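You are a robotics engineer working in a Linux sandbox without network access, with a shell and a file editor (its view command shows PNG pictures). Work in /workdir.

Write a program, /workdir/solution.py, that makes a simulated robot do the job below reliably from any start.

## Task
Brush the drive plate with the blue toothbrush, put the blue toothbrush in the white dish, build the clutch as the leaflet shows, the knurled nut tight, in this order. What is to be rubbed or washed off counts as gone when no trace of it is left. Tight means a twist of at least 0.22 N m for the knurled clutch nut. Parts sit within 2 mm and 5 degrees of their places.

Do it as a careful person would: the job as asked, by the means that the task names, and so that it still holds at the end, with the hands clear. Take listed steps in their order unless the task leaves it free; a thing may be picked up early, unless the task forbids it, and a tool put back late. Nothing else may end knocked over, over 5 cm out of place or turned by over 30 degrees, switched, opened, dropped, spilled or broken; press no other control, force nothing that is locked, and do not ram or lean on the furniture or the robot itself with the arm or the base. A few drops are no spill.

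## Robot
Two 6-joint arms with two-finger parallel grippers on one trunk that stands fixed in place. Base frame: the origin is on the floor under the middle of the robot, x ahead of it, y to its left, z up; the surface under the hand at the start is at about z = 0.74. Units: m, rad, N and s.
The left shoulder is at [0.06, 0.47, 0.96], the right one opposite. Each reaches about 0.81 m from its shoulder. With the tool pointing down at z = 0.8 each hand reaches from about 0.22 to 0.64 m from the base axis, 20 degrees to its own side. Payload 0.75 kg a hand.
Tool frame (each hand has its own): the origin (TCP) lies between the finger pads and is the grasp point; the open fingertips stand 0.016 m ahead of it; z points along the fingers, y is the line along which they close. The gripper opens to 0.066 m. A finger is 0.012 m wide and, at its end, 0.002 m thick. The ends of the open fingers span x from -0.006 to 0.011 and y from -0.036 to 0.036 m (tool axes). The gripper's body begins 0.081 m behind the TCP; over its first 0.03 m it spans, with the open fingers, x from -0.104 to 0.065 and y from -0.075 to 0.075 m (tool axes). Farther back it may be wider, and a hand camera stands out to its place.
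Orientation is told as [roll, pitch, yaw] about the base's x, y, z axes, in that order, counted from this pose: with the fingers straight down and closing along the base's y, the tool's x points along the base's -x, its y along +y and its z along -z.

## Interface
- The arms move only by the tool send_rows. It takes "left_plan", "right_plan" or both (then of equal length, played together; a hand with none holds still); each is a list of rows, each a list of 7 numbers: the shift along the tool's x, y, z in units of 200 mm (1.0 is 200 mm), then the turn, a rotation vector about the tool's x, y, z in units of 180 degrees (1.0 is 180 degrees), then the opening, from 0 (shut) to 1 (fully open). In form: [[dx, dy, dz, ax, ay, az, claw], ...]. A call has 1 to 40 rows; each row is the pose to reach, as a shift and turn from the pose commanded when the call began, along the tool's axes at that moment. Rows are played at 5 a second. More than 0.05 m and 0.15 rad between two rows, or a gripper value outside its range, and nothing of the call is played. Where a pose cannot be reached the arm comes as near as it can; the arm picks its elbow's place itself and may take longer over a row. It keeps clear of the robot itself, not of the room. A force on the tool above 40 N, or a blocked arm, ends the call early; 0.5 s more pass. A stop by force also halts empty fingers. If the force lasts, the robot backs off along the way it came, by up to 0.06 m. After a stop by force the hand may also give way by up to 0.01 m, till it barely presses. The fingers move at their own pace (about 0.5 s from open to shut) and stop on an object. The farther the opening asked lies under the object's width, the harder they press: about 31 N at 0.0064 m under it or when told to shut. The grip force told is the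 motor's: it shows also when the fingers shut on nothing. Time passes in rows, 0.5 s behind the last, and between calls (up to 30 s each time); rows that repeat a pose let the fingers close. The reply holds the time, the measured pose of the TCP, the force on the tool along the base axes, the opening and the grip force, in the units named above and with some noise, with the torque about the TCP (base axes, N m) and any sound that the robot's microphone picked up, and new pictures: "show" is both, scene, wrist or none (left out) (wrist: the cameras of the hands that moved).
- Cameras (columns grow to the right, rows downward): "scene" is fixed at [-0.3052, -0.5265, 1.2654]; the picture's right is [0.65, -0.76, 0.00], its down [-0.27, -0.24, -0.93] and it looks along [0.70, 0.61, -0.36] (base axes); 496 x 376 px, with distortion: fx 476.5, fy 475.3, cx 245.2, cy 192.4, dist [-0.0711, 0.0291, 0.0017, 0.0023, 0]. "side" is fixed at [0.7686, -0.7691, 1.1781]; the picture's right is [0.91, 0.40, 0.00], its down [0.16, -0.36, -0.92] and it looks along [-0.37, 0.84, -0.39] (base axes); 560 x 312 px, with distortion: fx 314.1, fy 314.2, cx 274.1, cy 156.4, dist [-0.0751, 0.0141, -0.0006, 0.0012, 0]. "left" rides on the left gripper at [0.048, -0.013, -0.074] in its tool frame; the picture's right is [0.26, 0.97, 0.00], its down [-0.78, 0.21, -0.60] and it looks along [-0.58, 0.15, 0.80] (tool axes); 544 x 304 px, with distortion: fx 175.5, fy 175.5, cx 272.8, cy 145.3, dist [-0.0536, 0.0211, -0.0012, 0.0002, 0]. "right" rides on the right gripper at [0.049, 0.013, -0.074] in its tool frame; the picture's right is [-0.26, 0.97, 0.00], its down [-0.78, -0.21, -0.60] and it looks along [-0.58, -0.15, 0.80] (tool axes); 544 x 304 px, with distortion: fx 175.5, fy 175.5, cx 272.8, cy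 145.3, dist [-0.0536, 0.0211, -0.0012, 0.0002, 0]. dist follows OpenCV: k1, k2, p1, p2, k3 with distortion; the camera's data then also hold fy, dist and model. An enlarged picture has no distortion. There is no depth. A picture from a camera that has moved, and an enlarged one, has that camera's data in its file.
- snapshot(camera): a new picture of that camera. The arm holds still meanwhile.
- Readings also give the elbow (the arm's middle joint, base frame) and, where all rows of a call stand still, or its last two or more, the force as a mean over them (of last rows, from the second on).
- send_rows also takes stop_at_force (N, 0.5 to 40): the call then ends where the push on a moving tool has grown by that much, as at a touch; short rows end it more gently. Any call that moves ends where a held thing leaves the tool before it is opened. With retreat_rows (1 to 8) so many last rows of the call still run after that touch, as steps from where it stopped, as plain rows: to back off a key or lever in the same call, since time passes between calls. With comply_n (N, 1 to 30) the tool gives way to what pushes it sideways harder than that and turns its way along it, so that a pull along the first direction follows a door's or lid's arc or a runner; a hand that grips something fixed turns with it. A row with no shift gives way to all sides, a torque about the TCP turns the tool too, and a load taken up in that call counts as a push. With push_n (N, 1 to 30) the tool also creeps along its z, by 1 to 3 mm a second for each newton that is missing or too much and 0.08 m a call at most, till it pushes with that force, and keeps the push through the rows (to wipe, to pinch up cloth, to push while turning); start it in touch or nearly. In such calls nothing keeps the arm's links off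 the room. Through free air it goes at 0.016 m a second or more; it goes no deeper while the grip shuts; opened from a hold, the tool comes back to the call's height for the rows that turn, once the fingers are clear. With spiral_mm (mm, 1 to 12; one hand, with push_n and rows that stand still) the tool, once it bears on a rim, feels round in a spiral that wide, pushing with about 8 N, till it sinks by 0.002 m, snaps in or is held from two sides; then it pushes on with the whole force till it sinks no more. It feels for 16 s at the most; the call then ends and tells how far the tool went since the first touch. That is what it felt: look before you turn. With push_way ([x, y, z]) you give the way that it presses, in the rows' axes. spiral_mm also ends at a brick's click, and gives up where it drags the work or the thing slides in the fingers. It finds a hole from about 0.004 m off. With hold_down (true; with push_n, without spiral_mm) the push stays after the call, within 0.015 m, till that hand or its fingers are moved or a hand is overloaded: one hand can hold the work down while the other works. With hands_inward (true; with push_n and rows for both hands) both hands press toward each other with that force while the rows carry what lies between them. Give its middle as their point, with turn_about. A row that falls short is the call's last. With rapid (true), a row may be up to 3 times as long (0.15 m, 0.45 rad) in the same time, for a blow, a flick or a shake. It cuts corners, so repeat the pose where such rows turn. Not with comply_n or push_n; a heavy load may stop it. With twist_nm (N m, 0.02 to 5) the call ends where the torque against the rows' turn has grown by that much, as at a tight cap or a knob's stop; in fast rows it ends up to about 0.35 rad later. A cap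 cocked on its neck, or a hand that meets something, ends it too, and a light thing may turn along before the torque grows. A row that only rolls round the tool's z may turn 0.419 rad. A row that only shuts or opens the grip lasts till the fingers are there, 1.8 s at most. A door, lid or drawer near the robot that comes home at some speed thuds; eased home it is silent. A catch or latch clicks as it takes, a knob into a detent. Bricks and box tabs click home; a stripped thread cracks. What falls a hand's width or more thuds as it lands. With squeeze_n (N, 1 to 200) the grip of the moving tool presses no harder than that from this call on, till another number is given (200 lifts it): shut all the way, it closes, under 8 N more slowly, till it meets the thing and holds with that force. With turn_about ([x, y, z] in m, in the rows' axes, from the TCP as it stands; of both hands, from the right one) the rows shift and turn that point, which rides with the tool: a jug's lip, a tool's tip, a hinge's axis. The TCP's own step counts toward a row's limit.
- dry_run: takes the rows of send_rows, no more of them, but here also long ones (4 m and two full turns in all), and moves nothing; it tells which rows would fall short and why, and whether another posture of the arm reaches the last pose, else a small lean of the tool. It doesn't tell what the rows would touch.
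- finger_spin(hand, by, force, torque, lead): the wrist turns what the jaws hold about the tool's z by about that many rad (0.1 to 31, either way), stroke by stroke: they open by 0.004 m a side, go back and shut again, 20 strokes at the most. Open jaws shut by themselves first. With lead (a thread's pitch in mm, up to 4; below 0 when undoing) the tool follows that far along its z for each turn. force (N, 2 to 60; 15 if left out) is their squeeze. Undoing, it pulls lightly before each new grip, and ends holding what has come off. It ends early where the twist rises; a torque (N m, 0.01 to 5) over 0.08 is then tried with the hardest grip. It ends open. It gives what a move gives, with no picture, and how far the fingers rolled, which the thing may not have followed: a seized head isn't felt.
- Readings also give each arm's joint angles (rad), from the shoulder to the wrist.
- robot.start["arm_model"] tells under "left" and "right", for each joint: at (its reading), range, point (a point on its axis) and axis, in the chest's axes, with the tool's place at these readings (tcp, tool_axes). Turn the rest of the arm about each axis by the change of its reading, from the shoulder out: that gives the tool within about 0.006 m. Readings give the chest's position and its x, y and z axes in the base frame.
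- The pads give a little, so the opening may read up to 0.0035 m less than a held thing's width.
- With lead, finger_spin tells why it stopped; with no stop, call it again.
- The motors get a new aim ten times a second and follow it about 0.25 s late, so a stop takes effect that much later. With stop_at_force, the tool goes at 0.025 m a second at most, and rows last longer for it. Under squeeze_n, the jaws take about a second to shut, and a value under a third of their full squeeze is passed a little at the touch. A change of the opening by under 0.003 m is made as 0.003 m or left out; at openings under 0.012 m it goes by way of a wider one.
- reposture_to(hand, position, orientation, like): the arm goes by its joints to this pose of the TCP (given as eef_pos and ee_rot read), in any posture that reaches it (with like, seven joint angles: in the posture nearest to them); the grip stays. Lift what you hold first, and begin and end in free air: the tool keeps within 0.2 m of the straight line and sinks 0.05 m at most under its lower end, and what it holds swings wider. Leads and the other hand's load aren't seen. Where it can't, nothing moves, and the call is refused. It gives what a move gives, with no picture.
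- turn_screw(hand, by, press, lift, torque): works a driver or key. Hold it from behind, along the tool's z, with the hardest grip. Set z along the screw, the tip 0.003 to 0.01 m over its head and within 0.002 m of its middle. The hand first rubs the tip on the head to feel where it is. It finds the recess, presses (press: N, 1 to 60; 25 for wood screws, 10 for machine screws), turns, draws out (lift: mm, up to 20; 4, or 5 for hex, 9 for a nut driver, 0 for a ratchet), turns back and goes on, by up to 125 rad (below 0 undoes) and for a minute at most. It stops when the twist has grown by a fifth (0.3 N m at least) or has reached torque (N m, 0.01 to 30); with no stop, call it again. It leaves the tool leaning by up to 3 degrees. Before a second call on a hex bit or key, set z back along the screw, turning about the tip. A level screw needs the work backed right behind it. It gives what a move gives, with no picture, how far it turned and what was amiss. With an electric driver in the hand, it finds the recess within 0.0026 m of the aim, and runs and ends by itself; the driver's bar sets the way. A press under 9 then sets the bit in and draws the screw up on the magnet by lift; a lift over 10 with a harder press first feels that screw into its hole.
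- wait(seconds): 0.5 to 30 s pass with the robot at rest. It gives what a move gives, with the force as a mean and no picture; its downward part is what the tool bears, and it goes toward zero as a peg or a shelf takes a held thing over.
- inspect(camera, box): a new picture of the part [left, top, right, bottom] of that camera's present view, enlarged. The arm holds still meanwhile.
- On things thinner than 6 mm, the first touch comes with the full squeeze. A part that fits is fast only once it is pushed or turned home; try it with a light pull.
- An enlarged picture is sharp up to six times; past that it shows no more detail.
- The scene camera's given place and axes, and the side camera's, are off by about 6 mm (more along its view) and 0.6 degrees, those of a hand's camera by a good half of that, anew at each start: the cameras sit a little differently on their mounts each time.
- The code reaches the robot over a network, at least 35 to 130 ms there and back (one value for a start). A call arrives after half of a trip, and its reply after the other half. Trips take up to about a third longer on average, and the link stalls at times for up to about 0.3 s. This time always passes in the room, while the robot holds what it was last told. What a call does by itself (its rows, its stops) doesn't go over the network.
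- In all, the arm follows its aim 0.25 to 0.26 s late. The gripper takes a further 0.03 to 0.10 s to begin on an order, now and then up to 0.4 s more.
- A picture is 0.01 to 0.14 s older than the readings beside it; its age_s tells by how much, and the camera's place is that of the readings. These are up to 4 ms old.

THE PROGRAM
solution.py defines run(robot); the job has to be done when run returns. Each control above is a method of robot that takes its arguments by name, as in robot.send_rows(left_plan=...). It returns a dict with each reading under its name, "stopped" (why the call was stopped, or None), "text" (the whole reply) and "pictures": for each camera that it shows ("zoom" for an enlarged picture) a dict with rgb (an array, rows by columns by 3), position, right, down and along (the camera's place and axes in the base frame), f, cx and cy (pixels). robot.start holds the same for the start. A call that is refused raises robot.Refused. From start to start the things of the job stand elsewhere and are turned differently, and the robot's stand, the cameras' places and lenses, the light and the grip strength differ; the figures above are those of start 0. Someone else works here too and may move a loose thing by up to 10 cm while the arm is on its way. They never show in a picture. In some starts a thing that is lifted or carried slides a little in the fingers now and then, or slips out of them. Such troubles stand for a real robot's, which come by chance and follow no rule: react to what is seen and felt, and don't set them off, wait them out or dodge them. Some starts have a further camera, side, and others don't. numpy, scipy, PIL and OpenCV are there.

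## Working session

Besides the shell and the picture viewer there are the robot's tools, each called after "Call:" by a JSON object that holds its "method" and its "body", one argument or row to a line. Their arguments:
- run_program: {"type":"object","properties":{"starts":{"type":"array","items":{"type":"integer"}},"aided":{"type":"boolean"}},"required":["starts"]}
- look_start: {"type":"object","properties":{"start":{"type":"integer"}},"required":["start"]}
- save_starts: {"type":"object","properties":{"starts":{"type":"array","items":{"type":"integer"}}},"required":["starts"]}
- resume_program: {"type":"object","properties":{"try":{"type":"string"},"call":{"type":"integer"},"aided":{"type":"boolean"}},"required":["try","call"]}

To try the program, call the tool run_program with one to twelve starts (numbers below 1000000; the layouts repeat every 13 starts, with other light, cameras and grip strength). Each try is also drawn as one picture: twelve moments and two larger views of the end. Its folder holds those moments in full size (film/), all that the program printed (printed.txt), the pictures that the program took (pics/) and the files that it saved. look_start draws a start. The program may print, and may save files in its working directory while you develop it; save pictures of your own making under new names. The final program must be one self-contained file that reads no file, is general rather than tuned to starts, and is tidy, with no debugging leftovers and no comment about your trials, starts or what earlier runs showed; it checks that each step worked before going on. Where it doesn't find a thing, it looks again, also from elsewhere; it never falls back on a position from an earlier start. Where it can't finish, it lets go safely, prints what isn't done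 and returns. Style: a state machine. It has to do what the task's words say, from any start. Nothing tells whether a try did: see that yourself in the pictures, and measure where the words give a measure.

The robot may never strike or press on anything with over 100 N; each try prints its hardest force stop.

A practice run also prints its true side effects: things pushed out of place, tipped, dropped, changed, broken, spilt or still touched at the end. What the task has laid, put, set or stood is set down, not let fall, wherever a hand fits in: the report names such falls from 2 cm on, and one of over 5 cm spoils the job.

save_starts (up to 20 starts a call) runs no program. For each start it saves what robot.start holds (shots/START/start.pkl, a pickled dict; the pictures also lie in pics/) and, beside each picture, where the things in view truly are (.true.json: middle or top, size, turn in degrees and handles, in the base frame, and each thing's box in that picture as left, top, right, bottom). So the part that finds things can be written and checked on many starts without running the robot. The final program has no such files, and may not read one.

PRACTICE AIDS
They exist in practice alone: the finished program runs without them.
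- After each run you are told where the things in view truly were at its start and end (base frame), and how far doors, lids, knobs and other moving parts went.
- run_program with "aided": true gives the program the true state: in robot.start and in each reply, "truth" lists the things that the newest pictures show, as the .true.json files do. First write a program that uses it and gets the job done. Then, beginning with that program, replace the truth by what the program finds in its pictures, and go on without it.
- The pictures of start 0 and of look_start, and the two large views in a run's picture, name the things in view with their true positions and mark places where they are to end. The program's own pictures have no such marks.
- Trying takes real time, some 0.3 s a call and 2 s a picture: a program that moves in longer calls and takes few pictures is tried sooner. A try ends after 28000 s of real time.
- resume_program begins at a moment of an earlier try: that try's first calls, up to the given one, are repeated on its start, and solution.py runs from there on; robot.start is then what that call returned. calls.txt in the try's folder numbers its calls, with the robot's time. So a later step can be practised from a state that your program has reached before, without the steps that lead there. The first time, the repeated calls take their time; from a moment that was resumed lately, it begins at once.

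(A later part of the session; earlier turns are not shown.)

```bash
cd /workdir && ls && wc -l src/* && cat mk.py && cat exp/dev3.py exp/hang.py
```

```text
a1.py
a2.py
a3.py
a4.py
a5.py
b1.py
b2.py
bak
base0.py
bundle.py
data.py
devshapes.py
e1.py
ed.py
exp
fit1.pkl
fit2.pkl
fit3.pkl
fit4.pkl
fit5.pkl
lay.py
lb.sh
lg.sh
lib.py
mk.py
mock.py
mockall.sh
mont.py
o1.py
o2.py
o3.py
o4.py
o5.py
o6.py
o7.py
o8.py
o9.py
old
ortho.py
out.txt
p1.py
p2.py
p3.py
pics
pk.sh
pl1.py
pred.pkl
q1.py
r1.py
r2.py
r3.py
r4.py
r5.py
runs
s1.py
s13.py
s2.py
s3.py
s4.py
s5.py
shots
solution.py
src
start0
t1.py
t2.py
t20.py
t21.py
t22.py
t23.py
t24.py
t25.py
t26.py
t27.py
t28.py
t29.py
t3.py
t30.py
t4.py
t5.py
t6.py
v
w1.py
w2.py
w3.py
z1.py
z2.py
z3.py
z4.py
z5.py
z6.py
    94 src/a_geom.py
    50 src/b_kin.py
   101 src/c_shape.py
   200 src/d_parts.py
   179 src/e_view.py
    72 src/f_hand.py
   217 src/g_arm.py
   111 src/h_map.py
   162 src/i_a_world.py
   161 src/i_b_chart.py
   239 src/j_plan.py
   342 src/k_hand.py
   121 src/l_team.py
   513 src/m_job.py
  2562 total
"""mk.py exp/x.py : solution.py = src modules + that file"""
import sys,glob
mods=sorted(glob.glob('/workdir/src/[a-z]_*.py'))
open('/workdir/solution.py','w').write(''.join(open(f).read() for f in mods+sys.argv[1:]))

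import re, pickle, time, builtins, traceback, sys
np.set_printoptions(precision=2,suppress=True,linewidth=170)
_out=open('out.txt','w')
def print(*a,**k): builtins.print(*a,**k,file=_out,flush=True)
NAMES={FRICTION:'friction disc',STEEL:'steel disc',PLATE:'drive plate',COVER:'spring cover',NUT:'knurled clutch nut',SPRING:'clutch spring',BRUSH:'blue toothbrush',BRUSH_REST:'brush rest',DISH:'brush dish'}
def truth(reply,name):
    t=reply.get('truth',[]); t=t if isinstance(t,list) else t['things']
    return [x for x in t if x['name']==name]
def mm(T): return np.r_[T[:3,3]*1e3,rotvec(T)/DEG]
def desc(arm,T): return 't%2.0f h%4.0f s%.3f'%(tilt_of(T)/DEG,wrap(np.arctan2(-T[0,1],T[1,1])-arm.bearing(T[:3,3]))/DEG,arm.chain.stretch(inv(arm.base)@T))
LOG=[]; MOVES=[]; TROUBLES=[]; BaseHand=Hand
class Spy:
    """keeps the truth of the last picture"""
    opening=None
    def __init__(s,r): s.r=r; s.start=r.start; s.last={}; s.Refused=r.Refused
    def inspect(s,**k): s.last=s.r.inspect(**k); return s.last
    def __getattr__(s,n): return getattr(s.r,n)
class Hand(BaseHand):
    def read(self,reply):
        super().read(reply)
        odd=[l for l in reply.get('text','').split('\n') if l and not re.fullmatch(r'stops so far: \d+(, the hardest at \d+ N)?',l) and not l.startswith(('time','left_','right_','chest','left joints','right joints'))]
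        if odd and reply is not self.robot.start: print('   TEXT',' | '.join(odd)[:200])
    def send(s,route,learn=None,**o):
        lag=s.lag.copy(); ok=super().send(route,learn,**o); MOVES.append(dict(hand=s.name,route=np.array(route),q=s.q,side=s.side.copy(),lag=lag,learn=learn,ok=ok,held=s.held and s.held.kind.name,force=s.force,aim=s.aim,t=s.reply['time'],by=sys._getframe(2).f_code.co_name)); return ok
    def keep(s,tag,v,items=(),**more):
        im=v.rgb[:,:,::-1].copy()
        for sh,T,col in items:
            _,px,_,w,_=v.outline(sh,T)
            for u in px[w>0][::2]: cv2.circle(im,tuple(np.round(u*16).astype(int)),10,col,-1,cv2.LINE_AA,4)
        cv2.imwrite('d%03d_%s.jpg'%(len(LOG),tag.replace(' ','')),im)
        LOG.append(dict(tag=tag,hand=s.name,rgb=v.rgb,f=v.f,c=v.centre,told=v.told,q=v.q,width=s.width,M=s.mount,cam=s.camera(v),Ts=[i[1] for i in items],free=np.packbits(v.free),truth=s.robot.last.get('truth'),**more))
    def true(s,kind,T):
        ts=truth(s.robot.last,NAMES.get(kind,'-')); c=move(T,UP*kind.height/2)
        if not ts: return ''
        t=min(ts,key=lambda t:length(np.array(t.get('centre',t.get('top')))-c)); p=np.array(t.get('centre',t.get('top')))
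        return 'T(%d,%d,%d) d%s y%d/%d t%s'%(*np.round((p-UP*TABLE)*1e3),np.round((c-p)*1e3).astype(int),t['yaw'],round(yaw_of(T)/DEG),t.get('tilt'))
    def note(s,what,*a):
        if what in('sight','hold'):
            v,kind,fit,T,*w=a; s.keep(what+'_'+kind.name,v,[(kind.shape,fit.T,(0,255,255))],prior=T,by=sys._getframe(2).f_code.co_name,share=fit.share)
            print('  %d %s %s %.2f %d'%(len(LOG)-1,what,kind.name,fit.share,fit.count),np.round(mm(inv(T)@s.camera(v)@fit.T),1),'w%.1f wide %.2f'%(s.width*1e3,w[0].share) if what=='hold' else '',s.true(kind,s.camera(v)@fit.T))
        elif what=='disc': print('  disc',a[0]*1e3,'yaw %.1f dip %.1f'%(a[1]/DEG,tilt_of(a[2])/DEG),s.force)
        elif what=='rub': print(' %.1f:%.1f/%.0f/%.0fN'%(a[0]*1e3,a[2]*1e3,a[1]*1e3,s.force[2]),end='')
        elif what=='mount': s.keep('mount',a[0],[(a[1],a[2].T,(0,255,255))]); print('  mount %.2f'%a[2].share,step_of(inv(s.told_mount)@inv(a[2].T))[:3]*1e3)
        elif what=='tint': print('  tint',' '.join('%3.0f'%(x*1e3) for x in a[0]))
        else: print('  '+what,*[np.round(np.array(x)*1e3,1) for x in a],s.force,'w%.1f'%(s.width*1e3))
    def take(s,thing,grip):
        print('  grip',s.name,desc(s,thing.T@grip.T),'w%.0f'%(grip.width*1e3),'flush'*grip.flush); super().take(thing,grip)
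class Dev(Job):
    def note(s,trouble):
        if not isinstance(trouble,Mishap): print(traceback.format_exc())
        TROUBLES.append(str(trouble))
        if TROUBLES[-6:].count(TROUBLES[-1])>=(3 if 'to be found' in TROUBLES[-1] else 5): raise KeyboardInterrupt
    def scan(s,hand,*a,**k):
        shots=super().scan(hand,*a,**k)
        for _,v in shots: hand.keep('survey',v)
        return shots
    def take_stock(s,shots):
        r=super().take_stock(shots); print('  stock',r,' '.join('%s(%d,%d)'%(t.kind.name[:6],*(t.T[:2,3]*1e3)) for t in s.world.things)); return r
def _traced(name):
    f=getattr(Job,name)
    def g(s,*a):
        print('\n=='[name not in('rub','inspect_plate'):],name,'t=%.0f'%max(h.reply['time'] for h in s.hands),'cpu %.0f'%time.process_time(),s.step[0].name if name in('take_part','fit_part') else ''); return f(s,*a)
    setattr(Dev,name,g)
for _n in 'coax_disc clear_jig recover give_up finish calibrate_left calibrate_right survey take_brush turn_plate rub inspect_plate stow take_part fit_part check_seat tighten shift search put_down'.split(): _traced(_n)
_best=Planner.best
def _b(s,*a):
    r=_best(s,*a)
    if sys._getframe(1).f_code.co_name=='take_part': print('  cost %.1f'%r[2],end='')
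    return r
Planner.best=_b
_stroke,_turns,_place=Planner.stroke,Planner.turns,Planner.place_for
def _s(s,hand,plate,angle,grasp):
    T,half,cost=_stroke(s,hand,plate,angle,grasp)
    if T is not None and sys._getframe(1).f_code.co_name=='rub': B=inv(plate.T)@T@inv(grasp); p=move(B,BRISTLES); a=np.arctan2(p[1],p[0]); print('  stroke want %.0f at %.0f r%.0f skew %.0f half %.0f rubcost %.1f'%(wrap(angle)/DEG,a/DEG,length(p[:2])*1e3,wrap(yaw_of(B)-a-np.pi/2,np.pi)/DEG,half*1e3,cost),desc(hand,T))
    return T,half,cost
def _t(s,hand,nut):
    g,a,b=_turns(s,hand,nut); print('  turns tilt %.0f range %.0f'%(tilt_of(g)/DEG,(a-b)/DEG)); return g,a,b
def _p(s,hand,places,rise):
    p=_place(s,hand,places,rise); print('  place',p is not None and desc(hand,p@hand.grasp)); return p
Planner.stroke,Planner.turns,Planner.place_for=_s,_t,_p
def run(robot):
    j=Dev(Spy(robot))
    try: j.run()
    except BaseException: print(traceback.format_exc())
    finally: pickle.dump(dict(log=LOG,moves=MOVES,errors={a.name:a.errors for a in j.hands},start=robot.start),open('log.pkl','wb'))
_shift=Planner.shift
def _sh(s,hand,thing,user,onward,limit=np.inf):
    t=time.process_time(); g,p,c=_shift(s,hand,thing,user,onward,limit); print('  shiftplan',hand.name,thing.kind.name,'c %.1f'%c,p is not None and ('(%d,%d) lean %.0f'%(*(p[:2,3]*1e3),tilt_of(p)/DEG),desc(hand,p@g.T)),'cpu %.0f'%(time.process_time()-t)); return g,p,c
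Planner.shift=_sh
_coax=Planner.coaxing
def _c(s,hand,disc):
    g=_coax(s,hand,disc); print('  coax',g and (desc(hand,s.world.one(JIG).T@g.T),'open %.0f'%(g.opening*1e3))); return g
Planner.coaxing=_c
# ---- discs let go off centre, no brushing, ends after the discs
import os
RNG=np.random.default_rng(int.from_bytes(os.urandom(4),'little'))
Dev.brush=lambda s:s.begin(s.build)
_fd=Job.fit_disc
def _hang(s,place,height):
    seat=_fd(s,place,height); h=s.left
    if not getattr(h.held,'hung',0):
        h.held.hung=1; d=polar(RNG.uniform(1.8,5)*MM,RNG.uniform(0,6.3)); T=shifted(h.tool,UP*5*MM); h.slide(T,2*MM); h.slide(shifted(T,d),2*MM); print('  HANG',d*1e3)
    return seat
Dev.fit_disc=_hang
_tp=Dev.take_part
Dev.take_part=lambda s:_tp(s) if s.step[0] in DISCS else s.finish
```

```bash
cd /workdir && cat src/m_job.py
```

```text
# ----------------------------------------------------------------------------- the job

RUBBING = 0.55              # the way that the bristles go on each eighth of the plate
UNDER_BRUSH = flat(-21 * MM, 0, 0)      # the place of the brush's rest
DISH_FLOOR = 4.5 * MM
NUT_ON, NUT_HOME, PITCH = 97.5 * MM, 90 * MM, 1.25 * MM
# The parts in the leaflet's order, with the heights of their undersides.
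STEPS = ([(FRICTION, 45.8 * MM), (STEEL, 49.8 * MM), (FRICTION, 51.8 * MM), (PLATE, 52.4 * MM)]
         + [(SPRING, 55.4 * MM)] * 7 + [(COVER, 77.6 * MM), (NUT, NUT_ON)])
# The rims that a part has to pass on its way down, and the play that it has there.
GATES = {PLATE: [(STUD_TOP, 2 * MM), (SHAFT_TOP, 1.2 * MM)], COVER: [(PLATE_TOP, 1.2 * MM)],
         NUT: [(STUD_TOP, 1 * MM)]}


class Job(Team):
    """The state machine. Each state is a method that returns the next one. After a mishap the
    job takes up again at its phase: the state that decides what the present task still needs."""

    PATIENCE = 60               # states that may pass without progress

    def __init__(self, robot):
        super().__init__(robot)
        self.phase, self.tries = self.calibrate_left, 0
        self.shots = []
        self.stained = list(spokes(8, FIRST_SECTOR + np.pi / 8))    # where the plate is still to be brushed
        self.rounds = 0
        self.cleared = False        # no part lies too close to the jig
        self.seating = None         # the part that was let go on the jig, and its place there
        self.misfits = 0            # times that the part in the hand was offered to its place
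        self.coaxings = 0           # times that a hanging disc was drawn toward its seat
        self.turned = 0.0           # how far the nut has been turned
        self.undone = ["brush the drive plate", "put the toothbrush in the dish", "build the clutch",
                       "tighten the nut"]

    def run(self):
        state = self.phase
        while state:
            self.tries += 1
            if self.tries > self.PATIENCE:
                state = self.begin(self.give_up) if self.phase not in (self.give_up, self.finish) else None
            try:
                state = state and state()
            except Exception as trouble:
                print(f"Trouble: {trouble}.")
                self.note(trouble)
                state = self.recover
        print("Not done: " + "; ".join(self.undone) + "." if self.undone else "The job is done.")

    def note(self, trouble):
        pass

    def begin(self, phase, done=None):
        """Go on to a phase, having made progress."""
        self.phase, self.tries = phase, 0
        if done:
            self.undone.remove(done)
        return phase

    def recover(self):
        """Draw the hand that was at work straight up and clear."""
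        hand = self.out
        hand.ease()
        if not hand.held and hand.claw == 0:
            hand.grip(hand.width + 12 * MM)
        lift = max(20 * MM, self.world.lift(move(hand.tool, hand.bulk())))
        if hand.tool[2, 3] < TABLE + 0.16:
            hand.need(hand.slide(hand.raised(hand.tool, lift), 6 * MM))
        if hand.held:
            hand.check_hold(3)
        return self.phase

    def give_up(self):
        """Put down what is still held."""
        for hand in self.hands:
            if hand.held and self.tries < 8:
                self.lay_brush() if hand.held.kind is BRUSH else self.put_down(hand)
            elif hand.held:
                self.use(hand).slide(shifted(hand.tool, UP * (TABLE - hand.tool[2, 3])), 4 * MM, stop_at_force=10)
                hand.release(hand.width + 10 * MM, 50 * MM)
        return self.begin(self.finish)

    def finish(self):
        self.out.park()

    # -- getting to know the arms and the table

    def first_scan(self, hand):
        for place, least in zip(SCANS[hand.name], (0.8, 0.75, 0.7, 0.6)):
            self.scan(hand, [place])
            if hand.learn_mount(least):
                break
        else:
            raise Mishap(f"the {hand.name} camera does not show the fingers")
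        self.shots = [shot for shot in self.shots if shot[0] is not hand] + self.scan(hand)

    def calibrate_left(self):
        self.world.things.clear()
        self.first_scan(self.left)
        jigs = Chart(self.shots, STOCK[JIG][0]).things(JIG, self.world)
        if not (jigs and self.left.calibrate(jigs[0], 0.23)):
            raise Mishap("the jig is not to be seen")
        self.world.add(jigs[0])
        self.take_stock(self.shots)
        return self.begin(self.calibrate_right)

    def calibrate_right(self):
        """The left hand sees the plate before and after the right one, in case it is moved meanwhile."""
        plate = self.find(self.left, self.loose(PLATE)[0])
        before = plate.T
        self.first_scan(self.right)
        calibrated = self.right.calibrate(plate, 0.17)
        by_right, plate.T = plate.T, before
        if not (calibrated and self.use(self.left).recognise(plate) and length(plate.T[:2, 3] - before[:2, 3]) < 4 * MM):
            raise Mishap("the drive plate is not where it was")
        self.align(plate.T[:3, 3], by_right[:3, 3])
        return self.begin(self.survey)

    def survey(self):
        """Enter all things anew, now that the pictures fit together, and look again for those missing."""
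        self.world.things = self.world.all(JIG) + self.world.all(PLATE)
        if not self.take_stock(self.shots):
            self.take_stock([shot for hand in self.hands for shot in self.scan(hand, shift=(-0.06, 0.1))])
        for brush in self.world.all(BRUSH):
            self.world.add(Thing(BRUSH_REST, brush.T @ UNDER_BRUSH))
        return self.begin(self.brush)

    # -- brushing

    def brush(self):
        hand = self.right
        if self.left.held:
            self.put_down(self.left)
        if hand.held and hand.held.kind is not BRUSH:
            self.put_down(hand)
        if not hand.held:
            return self.take_brush
        return self.rub if self.stained else self.inspect_plate

    def take_brush(self):
        hand, plate = self.right, self.loose(PLATE)[0]
        brush = self.find(hand, self.loose(BRUSH)[0])
        if brush.level is not None:
            self.world.one(BRUSH_REST).T = brush.T @ UNDER_BRUSH
        costs = {grip: self.planner.taking(hand, brush, grip) + self.planner.rubbing(hand, plate, grip.T).mean()
                 for grip in grips_for(brush)}
        if min(costs.values()) == np.inf:
            raise Mishap("the toothbrush is out of reach")
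        self.take(hand, brush, min(costs, key=costs.get))
        return self.phase

    def turn_plate(self):
        """Move and turn the plate so that the brush reaches what is left to do."""
        hand, grasp = self.right, self.right.grasp
        costs_at = cache(lambda x, y: self.planner.rubbing(hand, Thing(PLATE, flat(x, y, TABLE)), grasp))

        def brushing(plate, _):
            angles = np.array(self.stained) + yaw_of(plate.T) - hand.bearing(plate.middle)
            return 2 * costs_at(*plate.T[:2, 3])[np.floor(angles / (np.pi / 4)).astype(int) % 8].mean()

        if self.tries > 10:
            self.lay_brush()
        self.shift(self.loose(PLATE)[0], hand, brushing)
        return self.brush

    def rub(self):
        """Rub one part of the plate, as low as makes the bristles drag. The plate creeps under
        them, so it is looked at anew each time."""
        hand = self.right
        plate = self.find(hand, self.loose(PLATE)[0])
        self.use(hand).check_hold(2)
        slid = step_of(inv(hand.hold.T) @ hand.grasp)
        if length(slid[:3]) > 10 * MM or length(slid[3:]) > 18 * DEG:
            self.lay_brush()
            return self.brush
        for angle in self.stained:
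            T, half, cost = self.planner.stroke(hand, plate, angle, hand.grasp)
            if cost < AWKWARD:
                break
        else:
            return self.turn_plate
        bristles = move(inv(hand.grasp), BRISTLES)
        reach = length((move(T, bristles) - hand.chain.shoulder)[:2])
        hand.travel(shifted(T, UP * 17 * MM))
        hand.need(hand.poise(shifted(T, UP * 7.5 * MM), bristles, 2.5 * MM))
        plate.known, height, lag, rubbed = False, 7.5 * MM, 0.0, 0.0
        while rubbed < RUBBING:
            bears = lag > 3.5 * MM
            if not bears:
                height -= 0.7 * MM + 0.6 * max(0.0, hand.miss(T, bristles)[2] - 1 * MM)
            elif lag > 10 * MM:
                height += 0.7 * MM
            if abs(height) > 12 * MM:
                raise Mishap("the bristles do not run on the drive plate")
            middle, swing = hand.joints_for(shifted(T, UP * height)), half + np.clip(lag, 0, 6 * MM)
            hand.goal = np.r_[hand.goal[0], middle[1:]]
            sides = (0, -1, -1, 0, 1, 1) * (3 if bears else 1)
            hand.need(hand.send([middle + np.eye(6)[0] * side * swing / reach for side in sides]))
            lag = (hand.goal[0] - hand.q[0]) * reach
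            rubbed += 12 * max(swing - lag, 4 * MM) * (bears and lag > 3 * MM)
            hand.note("rub", height, lag, hand.miss(T, bristles)[2])
        hand.need(hand.slide(hand.raised(hand.tool, 40 * MM), 8 * MM))
        self.stained.remove(angle)
        return self.begin(self.brush)

    def inspect_plate(self):
        """Look at the plate from several sides for brown that is left."""
        hand = self.right
        plate, tints = self.find(hand, self.loose(PLATE)[0]), []
        for aside, lean in ((0, 0.6), (-0.9, 0.4), (0.9, 0.3), (0, 0)):
            if self.use(hand).view(plate.middle, 0.19, aside, lean):
                view = hand.picture(plate.points, 25 * MM)
                if hand.sight(plate, 3 * MM, 3 * DEG, view):
                    tints.append(browning(view, inv(hand.camera(view)) @ plate.T))
                    hand.note("tint", tints[-1] / 10)
            if len(tints) > 1 and np.isfinite(tints).any(0).all():
                break
        if not tints:
            raise Mishap("the drive plate is not to be seen")
        brown = np.any(np.nan_to_num(tints) > CLEAN, 0).reshape(8, 2).any(1)
        self.rounds += 1
        if brown.any() and self.rounds < 4:
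            self.stained = list(spokes(8, FIRST_SECTOR + np.pi / 8)[brown])
            return self.begin(self.brush)
        return self.begin(self.stow, None if brown.any() else "brush the drive plate")

    def lay_brush(self):
        """Lay the toothbrush in the dish, on its bristles."""
        hand = self.right
        dish = self.find(hand, self.loose(DISH)[0])
        lying = pose((BRISTLES[0], 0, DISH_FLOOR)) @ SCRUBBING
        places = [flat(*dish.T[:2, 3], TABLE, yaw_of(dish.T) + turn + askew * DEG) @ lying
                  for turn in (0, np.pi) for askew in (0, -8, 8)]
        place = self.planner.place_for(self.use(hand), places, 25 * MM)
        if place is None:
            raise Mishap("the dish is out of reach")
        hand.set_down(place)

    def stow(self):
        """Put the toothbrush in the dish, and see that it lies there."""
        if self.right.held:
            self.lay_brush()
        brush, dish = self.find(self.right, self.loose(BRUSH)[0]), self.find(self.right, self.loose(DISH)[0])
        if np.all(np.abs(move(inv(dish.T), brush.points)[:, :2]) < np.array([118, 48]) * MM):
            return self.begin(self.build, "put the toothbrush in the dish")
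        return self.take_brush

    # -- building

    @property
    def step(self):
        return STEPS[sum(thing.fitted for thing in self.world.things)]

    def seats(self):
        """The poses in which the next part may sit on the jig."""
        (kind, height), jig = self.step, self.world.one(JIG).T
        if kind is SPRING:
            standing = [spring.T[:3, 3] for spring in self.world.all(SPRING) if spring.fitted]
            return [flat(*hole[:2], jig[2, 3] + height, yaw) for hole in move(self.world.one(PLATE).T, HOLES)
                    for yaw in HEADINGS if all(length(hole - other) > 15 * MM for other in standing)]
        yaws = spokes(round(2 * np.pi / kind.shape.period), KEY) if kind.shape.period else HEADINGS
        return [jig @ flat(0, 0, height, yaw) for yaw in yaws]

    def round_shaft(self, part):
        """Whether a disc hangs round the jig's shaft."""
        x, y, z = part.T[:3, 3] - self.world.one(JIG).T[:3, 3]
        return part.kind in DISCS and np.hypot(x, y) < 24 * MM and z < STUD_TOP

    def places(self, part):
        """The poses in which the part may be let go on the jig, and how high over them it is brought there."""
        places, height = self.seats(), self.step[1]
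        if part.kind in DISCS:
            places, height = [shifted(seat, UP * (HUB_TOP + 2 * MM - height)) for seat in places], HUB_TOP + 2 * MM
        if self.round_shaft(part):
            return [place for place in places if abs(yaw_of(inv(place) @ part.T)) < 65 * DEG], 25 * MM
        return places, 20 * MM if part.kind is SPRING else STUD_TOP + 11 * MM - height

    def build(self):
        if self.right.held:
            self.put_down(self.right)
        if self.left.held:
            return self.fit_part
        return self.check_seat if self.seating else self.take_part if self.cleared else self.clear_jig

    def clear_jig(self):
        """Move away the parts that the growing clutch would shut in."""
        hand, jig = self.left, self.world.one(JIG)
        for part in self.world.all(NUT) + self.world.all(COVER) + self.world.all(SPRING):
            if (self.tries < 12 and not part.moves and length(part.middle - jig.middle) < 0.17
                    and self.planner.taking_later(hand, part) > AWKWARD / 2):
                self.shift(part, hand, lambda part, _: self.planner.taking_later(hand, part))
                return self.build
        self.cleared = True
        return self.begin(self.build)

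    def take_part(self):
        """Take the next part, the farthest first. What the left hand cannot use as it lies is moved first."""
        hand = self.left
        part = max(self.loose(self.step[0]),
                   key=lambda part: (part.level is None) + length(part.middle - hand.chain.shoulder))
        near = length((part.middle - hand.chain.shoulder)[:2]) < hand.REACH
        part = self.find(hand if near else self.right, part)
        seats = sorted(self.seats(), key=lambda seat: abs(yaw_of(inv(seat) @ part.T)))
        for seat in seats:
            if part.sits_in(seat):
                self.seating = part, seat
                return self.check_seat
        placing = self.planner.placing(hand, part, *self.places(part))
        grip, _, cost = self.planner.best(hand, part, placing) if near else (None, None, np.inf)
        in_line = abs(yaw_of(inv(seats[0]) @ part.T)) < 4.5 * DEG
        if self.round_shaft(part) and (cost == np.inf or in_line and self.coaxings < 3):
            self.seating = part, seats[0]
            return self.coax_disc
        limit = cost - 3 * (1 + part.moves)
        if limit < 1 or not self.shift(part, hand, lambda part, limit: self.planner.best(hand, part, placing, limit)[2], limit):
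            self.take(hand, part, grip)
        self.misfits = self.coaxings = 0
        return self.build

    def coax_disc(self):
        """Draw a disc that hangs on the hub's edge over it, so that it drops into its seat."""
        hand, grip = self.use(self.left), self.planner.coaxing(self.left, self.seating[0])
        self.coaxings += 1 if grip else 3
        if grip:
            hand.reach(self.world.one(JIG), grip)
            hand.grip(grip.width, 5)
            hand.release(grip.width + 6 * MM, 57 * MM)
        return self.check_seat

    def fit_part(self):
        hand, (kind, height), part = self.use(self.left), self.step, self.left.held
        part.T = hand.tool @ inv(hand.grasp)
        places, rise = self.places(part)
        place = self.planner.place_for(hand, places, rise)
        self.misfits += 1
        if place is None or self.misfits > 3:
            self.put_down(hand)
            part.known = False
            return self.build
        if not self.round_shaft(part):
            hand.travel(shifted(place, UP * rise) @ hand.grasp)
            hand.check_hold(2)
        fit = self.fit_disc if kind in DISCS else self.fit_spring if kind is SPRING else self.fit_on_shaft
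        self.seating = part, fit(place, height)
        hand.release(hand.width + (5 if kind in DISCS else 9) * MM, 57 * MM if kind in DISCS else 38 * MM)
        return self.check_seat

    def line_up(self, base, place, rim):
        """Hold the part just over the rim that it has to pass, and see both from there.
        `place` gives the part's pose at a height, from the pose of its base."""
        hand = self.left
        hand.need(hand.poise(place(rim + 4 * MM) @ hand.grasp, inv(hand.grasp)[:3, 3]))
        hand.check_hold(1)
        hand.sight(base, 0.7 * MM, 0.4 * DEG)
        hand.need(hand.poise(place(rim + 4 * MM) @ hand.grasp, inv(hand.grasp)[:3, 3]))

    def fit_disc(self, place, height):
        """The inner finger stops on the hub, so the disc goes on with its far side low and drops the rest."""
        hand, jig = self.left, self.world.one(JIG)
        yaw = yaw_of(inv(jig.T) @ place)

        def dipped(lift):
            """The disc's pose, dipped as far as its seat allows, and the stud behind the inner finger.
            In the hand, a disc looks a little farther from the camera than it is."""
            tips, fingers = (move(hand.grasp, finger_points(hand.width + 2 * MM, back)) for back in (0, 60 * MM))
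            near = unit(np.r_[tips.mean(0)[:2], 0])
            inner = (tips @ near).min()
            top = HUB_TOP + max(0.0, 0.6 * MM - tips[:, 2].min())
            for dip in np.linspace(np.clip((top - height - 0.8 * MM) / (inner + 50 * MM), 0, 5 * DEG), 0, 11):
                T = flat(0, 0, 0, yaw) @ pose(UP * (top - dip * inner), rot(np.cross(near, UP) * dip))
                if JIG.shape.distance(move(T, fingers) + UP * MM).min() > -0.8 * MM:
                    break
            ahead = unit((jig.middle - (hand.tool @ hand.mount)[:3, 3]) * [1, 1, 0])
            return shifted(jig.T @ T, UP * lift + ahead * 0.35 * MM)

        hand.need(hand.slide(dipped(18 * MM) @ hand.grasp, 8 * MM))
        self.line_up(jig, dipped, 5 * MM)
        bias = np.zeros(3)
        for leeway in np.linspace(0, 1, 8):
            hand.need(hand.stroke(shifted(dipped(-1 * MM), bias) @ hand.grasp, 10 * MM))
            miss = hand.held_miss(dipped(0))
            hand.note("disc", miss, yaw_of(inv(dipped(0)) @ hand.tool @ inv(hand.grasp)), dipped(0))
            if length(miss[:2]) < (0.5 + 0.6 * leeway) * MM and miss[2] < (0.8 + 2.4 * leeway) * MM:
                return jig.T @ flat(0, 0, height, yaw)
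            bias[:2] = np.clip(bias - 0.4 * miss, -0.8 * MM, 0.8 * MM)[:2]
        raise Mishap(f"the {hand.held.kind.name} does not go onto the hub")

    def fit_spring(self, place, height):
        hand, plate = self.left, self.world.one(PLATE)
        hole = (inv(plate.T) @ place)[:3, 3] * [1, 1, 0]

        def at(z):
            return flat(*move(plate.T, hole + UP * z), yaw_of(place))

        self.line_up(plate, at, FACE)
        if not hand.enter(at(FACE), 1.9 * MM, 0.9 * MM):
            raise Mishap("the spring does not go into its hole")
        hand.settle(at(2 * MM))
        # The plate has play on its key. If it has come to stand askew, the spring draws it back.
        round_way = unit(np.cross(UP, plate.T[:3, :3] @ hole))
        askew = (wrap(yaw_of(inv(self.world.one(JIG).T) @ plate.T) - KEY) * length(hole)
                 + hand.held_miss(at(0)) @ round_way)
        if abs(askew) > 1.7 * MM:
            hand.need(hand.slide(shifted(hand.tool_at(hand.goal), -0.7 * askew * round_way), 1 * MM))
            hand.note("draw", askew, hand.held_miss(at(3 * MM)) @ round_way)
        return at(3 * MM)

    def fit_on_shaft(self, place, height):
        hand, jig, kind = self.left, self.world.one(JIG), self.left.held.kind
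        yaw, top = yaw_of(inv(jig.T) @ place), GATES[kind][0][0]

        def at(z, twist=0):
            return jig.T @ flat(0, 0, z, yaw + twist * DEG)

        hand.need(hand.slide(at(top + 10 * MM) @ hand.grasp, 6 * MM))
        self.line_up(jig, at, top)
        if not all(hand.enter(at(rim), 2.8 * MM, play) for rim, play in GATES[kind]):
            raise Mishap(f"the {kind.name} does not go onto the shaft")
        for twist in (0, 2, 0, -2, 4, -4) if kind is PLATE else (0, 0):
            if hand.settle(at(height, twist)) < 2.5 * MM:
                if twist:
                    hand.settle(at(height))
                return at(height)
        raise Mishap(f"the {kind.name} does not go home")

    def follow_plate(self):
        """See how the drive plate stands on its key now; the move by which it got there."""
        plate = self.world.one(PLATE)
        before = plate.T
        self.left.sight(plate, 0.7 * MM, 1.5 * DEG)
        for spring in self.world.all(SPRING):
            spring.T = plate.T @ inv(before) @ spring.T if spring.fitted else spring.T
        return plate.T @ inv(before)

    def sits(self, part, seat):
        """Whether a part is seen at its seat, from where the hand is or else from two more sides.
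        If not, it is left at the pose in which it was seen last."""
        hand, seen = self.use(self.left), seat
        for side, doubt in ((None, 0.7 * MM), ((0, 0.1), 1 * MM), ((0.9, 0.4), 4 * MM)):
            part.T, part.level = seat, None
            if side and not hand.view(part.middle, 0.12 + 0.8 * part.kind.radius, *side):
                continue
            if part.kind is SPRING:
                part.T = seat = self.follow_plate() @ seat
            if hand.sight(part, doubt, 3 * DEG):
                seen = part.T
                if part.sits_in(seat):
                    return True
        part.T = seen
        return False

    def check_seat(self):
        part, seat = self.seating
        sits, self.seating = self.sits(part, seat), None
        if not sits:
            raise Mishap(f"the {part.kind.name} does not sit in its place")
        part.T, part.level, part.fitted = flat(*part.T[:2, 3], seat[2, 3], yaw_of(part.T)), seat[2, 3], True
        if part.kind is NUT:
            return self.begin(self.tighten, "build the clutch")
        return self.begin(self.build)

    # -- tightening

    def tighten(self):
        """Turn the nut stroke by stroke, until it has twice in a row withstood the wrist."""
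        hand, jig, nut = self.use(self.left), self.world.one(JIG), self.world.one(NUT)
        travel = 2 * np.pi * (NUT_ON - NUT_HOME) / PITCH

        def at(yaw, lift=0.0):
            height = max(NUT_HOME, NUT_ON - PITCH * (self.turned + first - yaw) / (2 * np.pi))
            return flat(*move(jig.T, UP * (height + lift)), yaw) @ grasp

        grasp, first, last = self.planner.turns(hand, nut)
        hand.claw = NUT_OPENING / OPENING
        hand.travel(at(first, 30 * MM))
        hand.sight(jig, 0.7 * MM, 0.4 * DEG)
        hand.need(hand.poise(at(first, 6 * MM)))
        stops = 0
        while stops < 2:
            if length(hand.miss(at(first, 0.5 * MM))) > 1.5 * MM:
                hand.need(hand.poise(at(first, 0.5 * MM), within=1.2 * MM))
            hand.ease()
            hand.grip(0)
            if abs(hand.width - 2 * NUT.radius + 1.5 * MM) > 3.5 * MM:
                raise Mishap("the fingers missed the knurled nut")
            slow = stops > 0 or self.turned > travel + 1.5
            yaws = np.arange(first, max(last, first - 1) if slow else last, -0.03 if slow else -0.13)[1:]
            twist = 0.36 if slow and self.turned < travel + 4 else 0.26
            arrived = hand.send([hand.joints_for(at(yaw, -0.6 * MM)) for yaw in yaws], twist_nm=twist)
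            hand.need(arrived or hand.says("the torque grew"))
            stroke = (first - yaw_of(hand.tool @ inv(grasp)) + 0.5) % (2 * np.pi) - 0.5
            hand.note("turn", stroke / DEG / 1e3, self.turned / DEG / 1e3, twist, hand.miss(at(first - stroke)), hand.torque)
            self.turned += max(0.0, stroke)
            stops = 0 if arrived or self.turned < travel - 2 else stops + 1
            hand.grip(NUT_OPENING, 3)
            if stops < 2:
                back = np.linspace(first - stroke, first + 0.03, 2 + int(abs(stroke) / 0.35))[1:]
                lift = PITCH * (first - back) / (2 * np.pi) * (self.turned < travel)
                hand.need(hand.send([hand.joints_for(at(yaw, z + 0.5 * MM)) for yaw, z in zip(back, lift)]
                                    + [hand.joints_for(at(first, 0.5 * MM))] * 2, rapid=True))
            self.tries += 0.5
            if self.tries > self.PATIENCE:
                raise Mishap("the knurled nut does not come tight")
        hand.release(NUT_OPENING, 38 * MM)
        if not self.sits(nut, jig.T @ flat(0, 0, NUT_HOME)):
            self.turned = travel - 2 * np.pi * max(0.0, nut.T[2, 3] - jig.T[2, 3] - NUT_HOME) / PITCH
            raise Mishap("the knurled nut is not down on the cover")
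        return self.begin(self.finish, "tighten the nut")


def run(robot):
    Job(robot).run()
```

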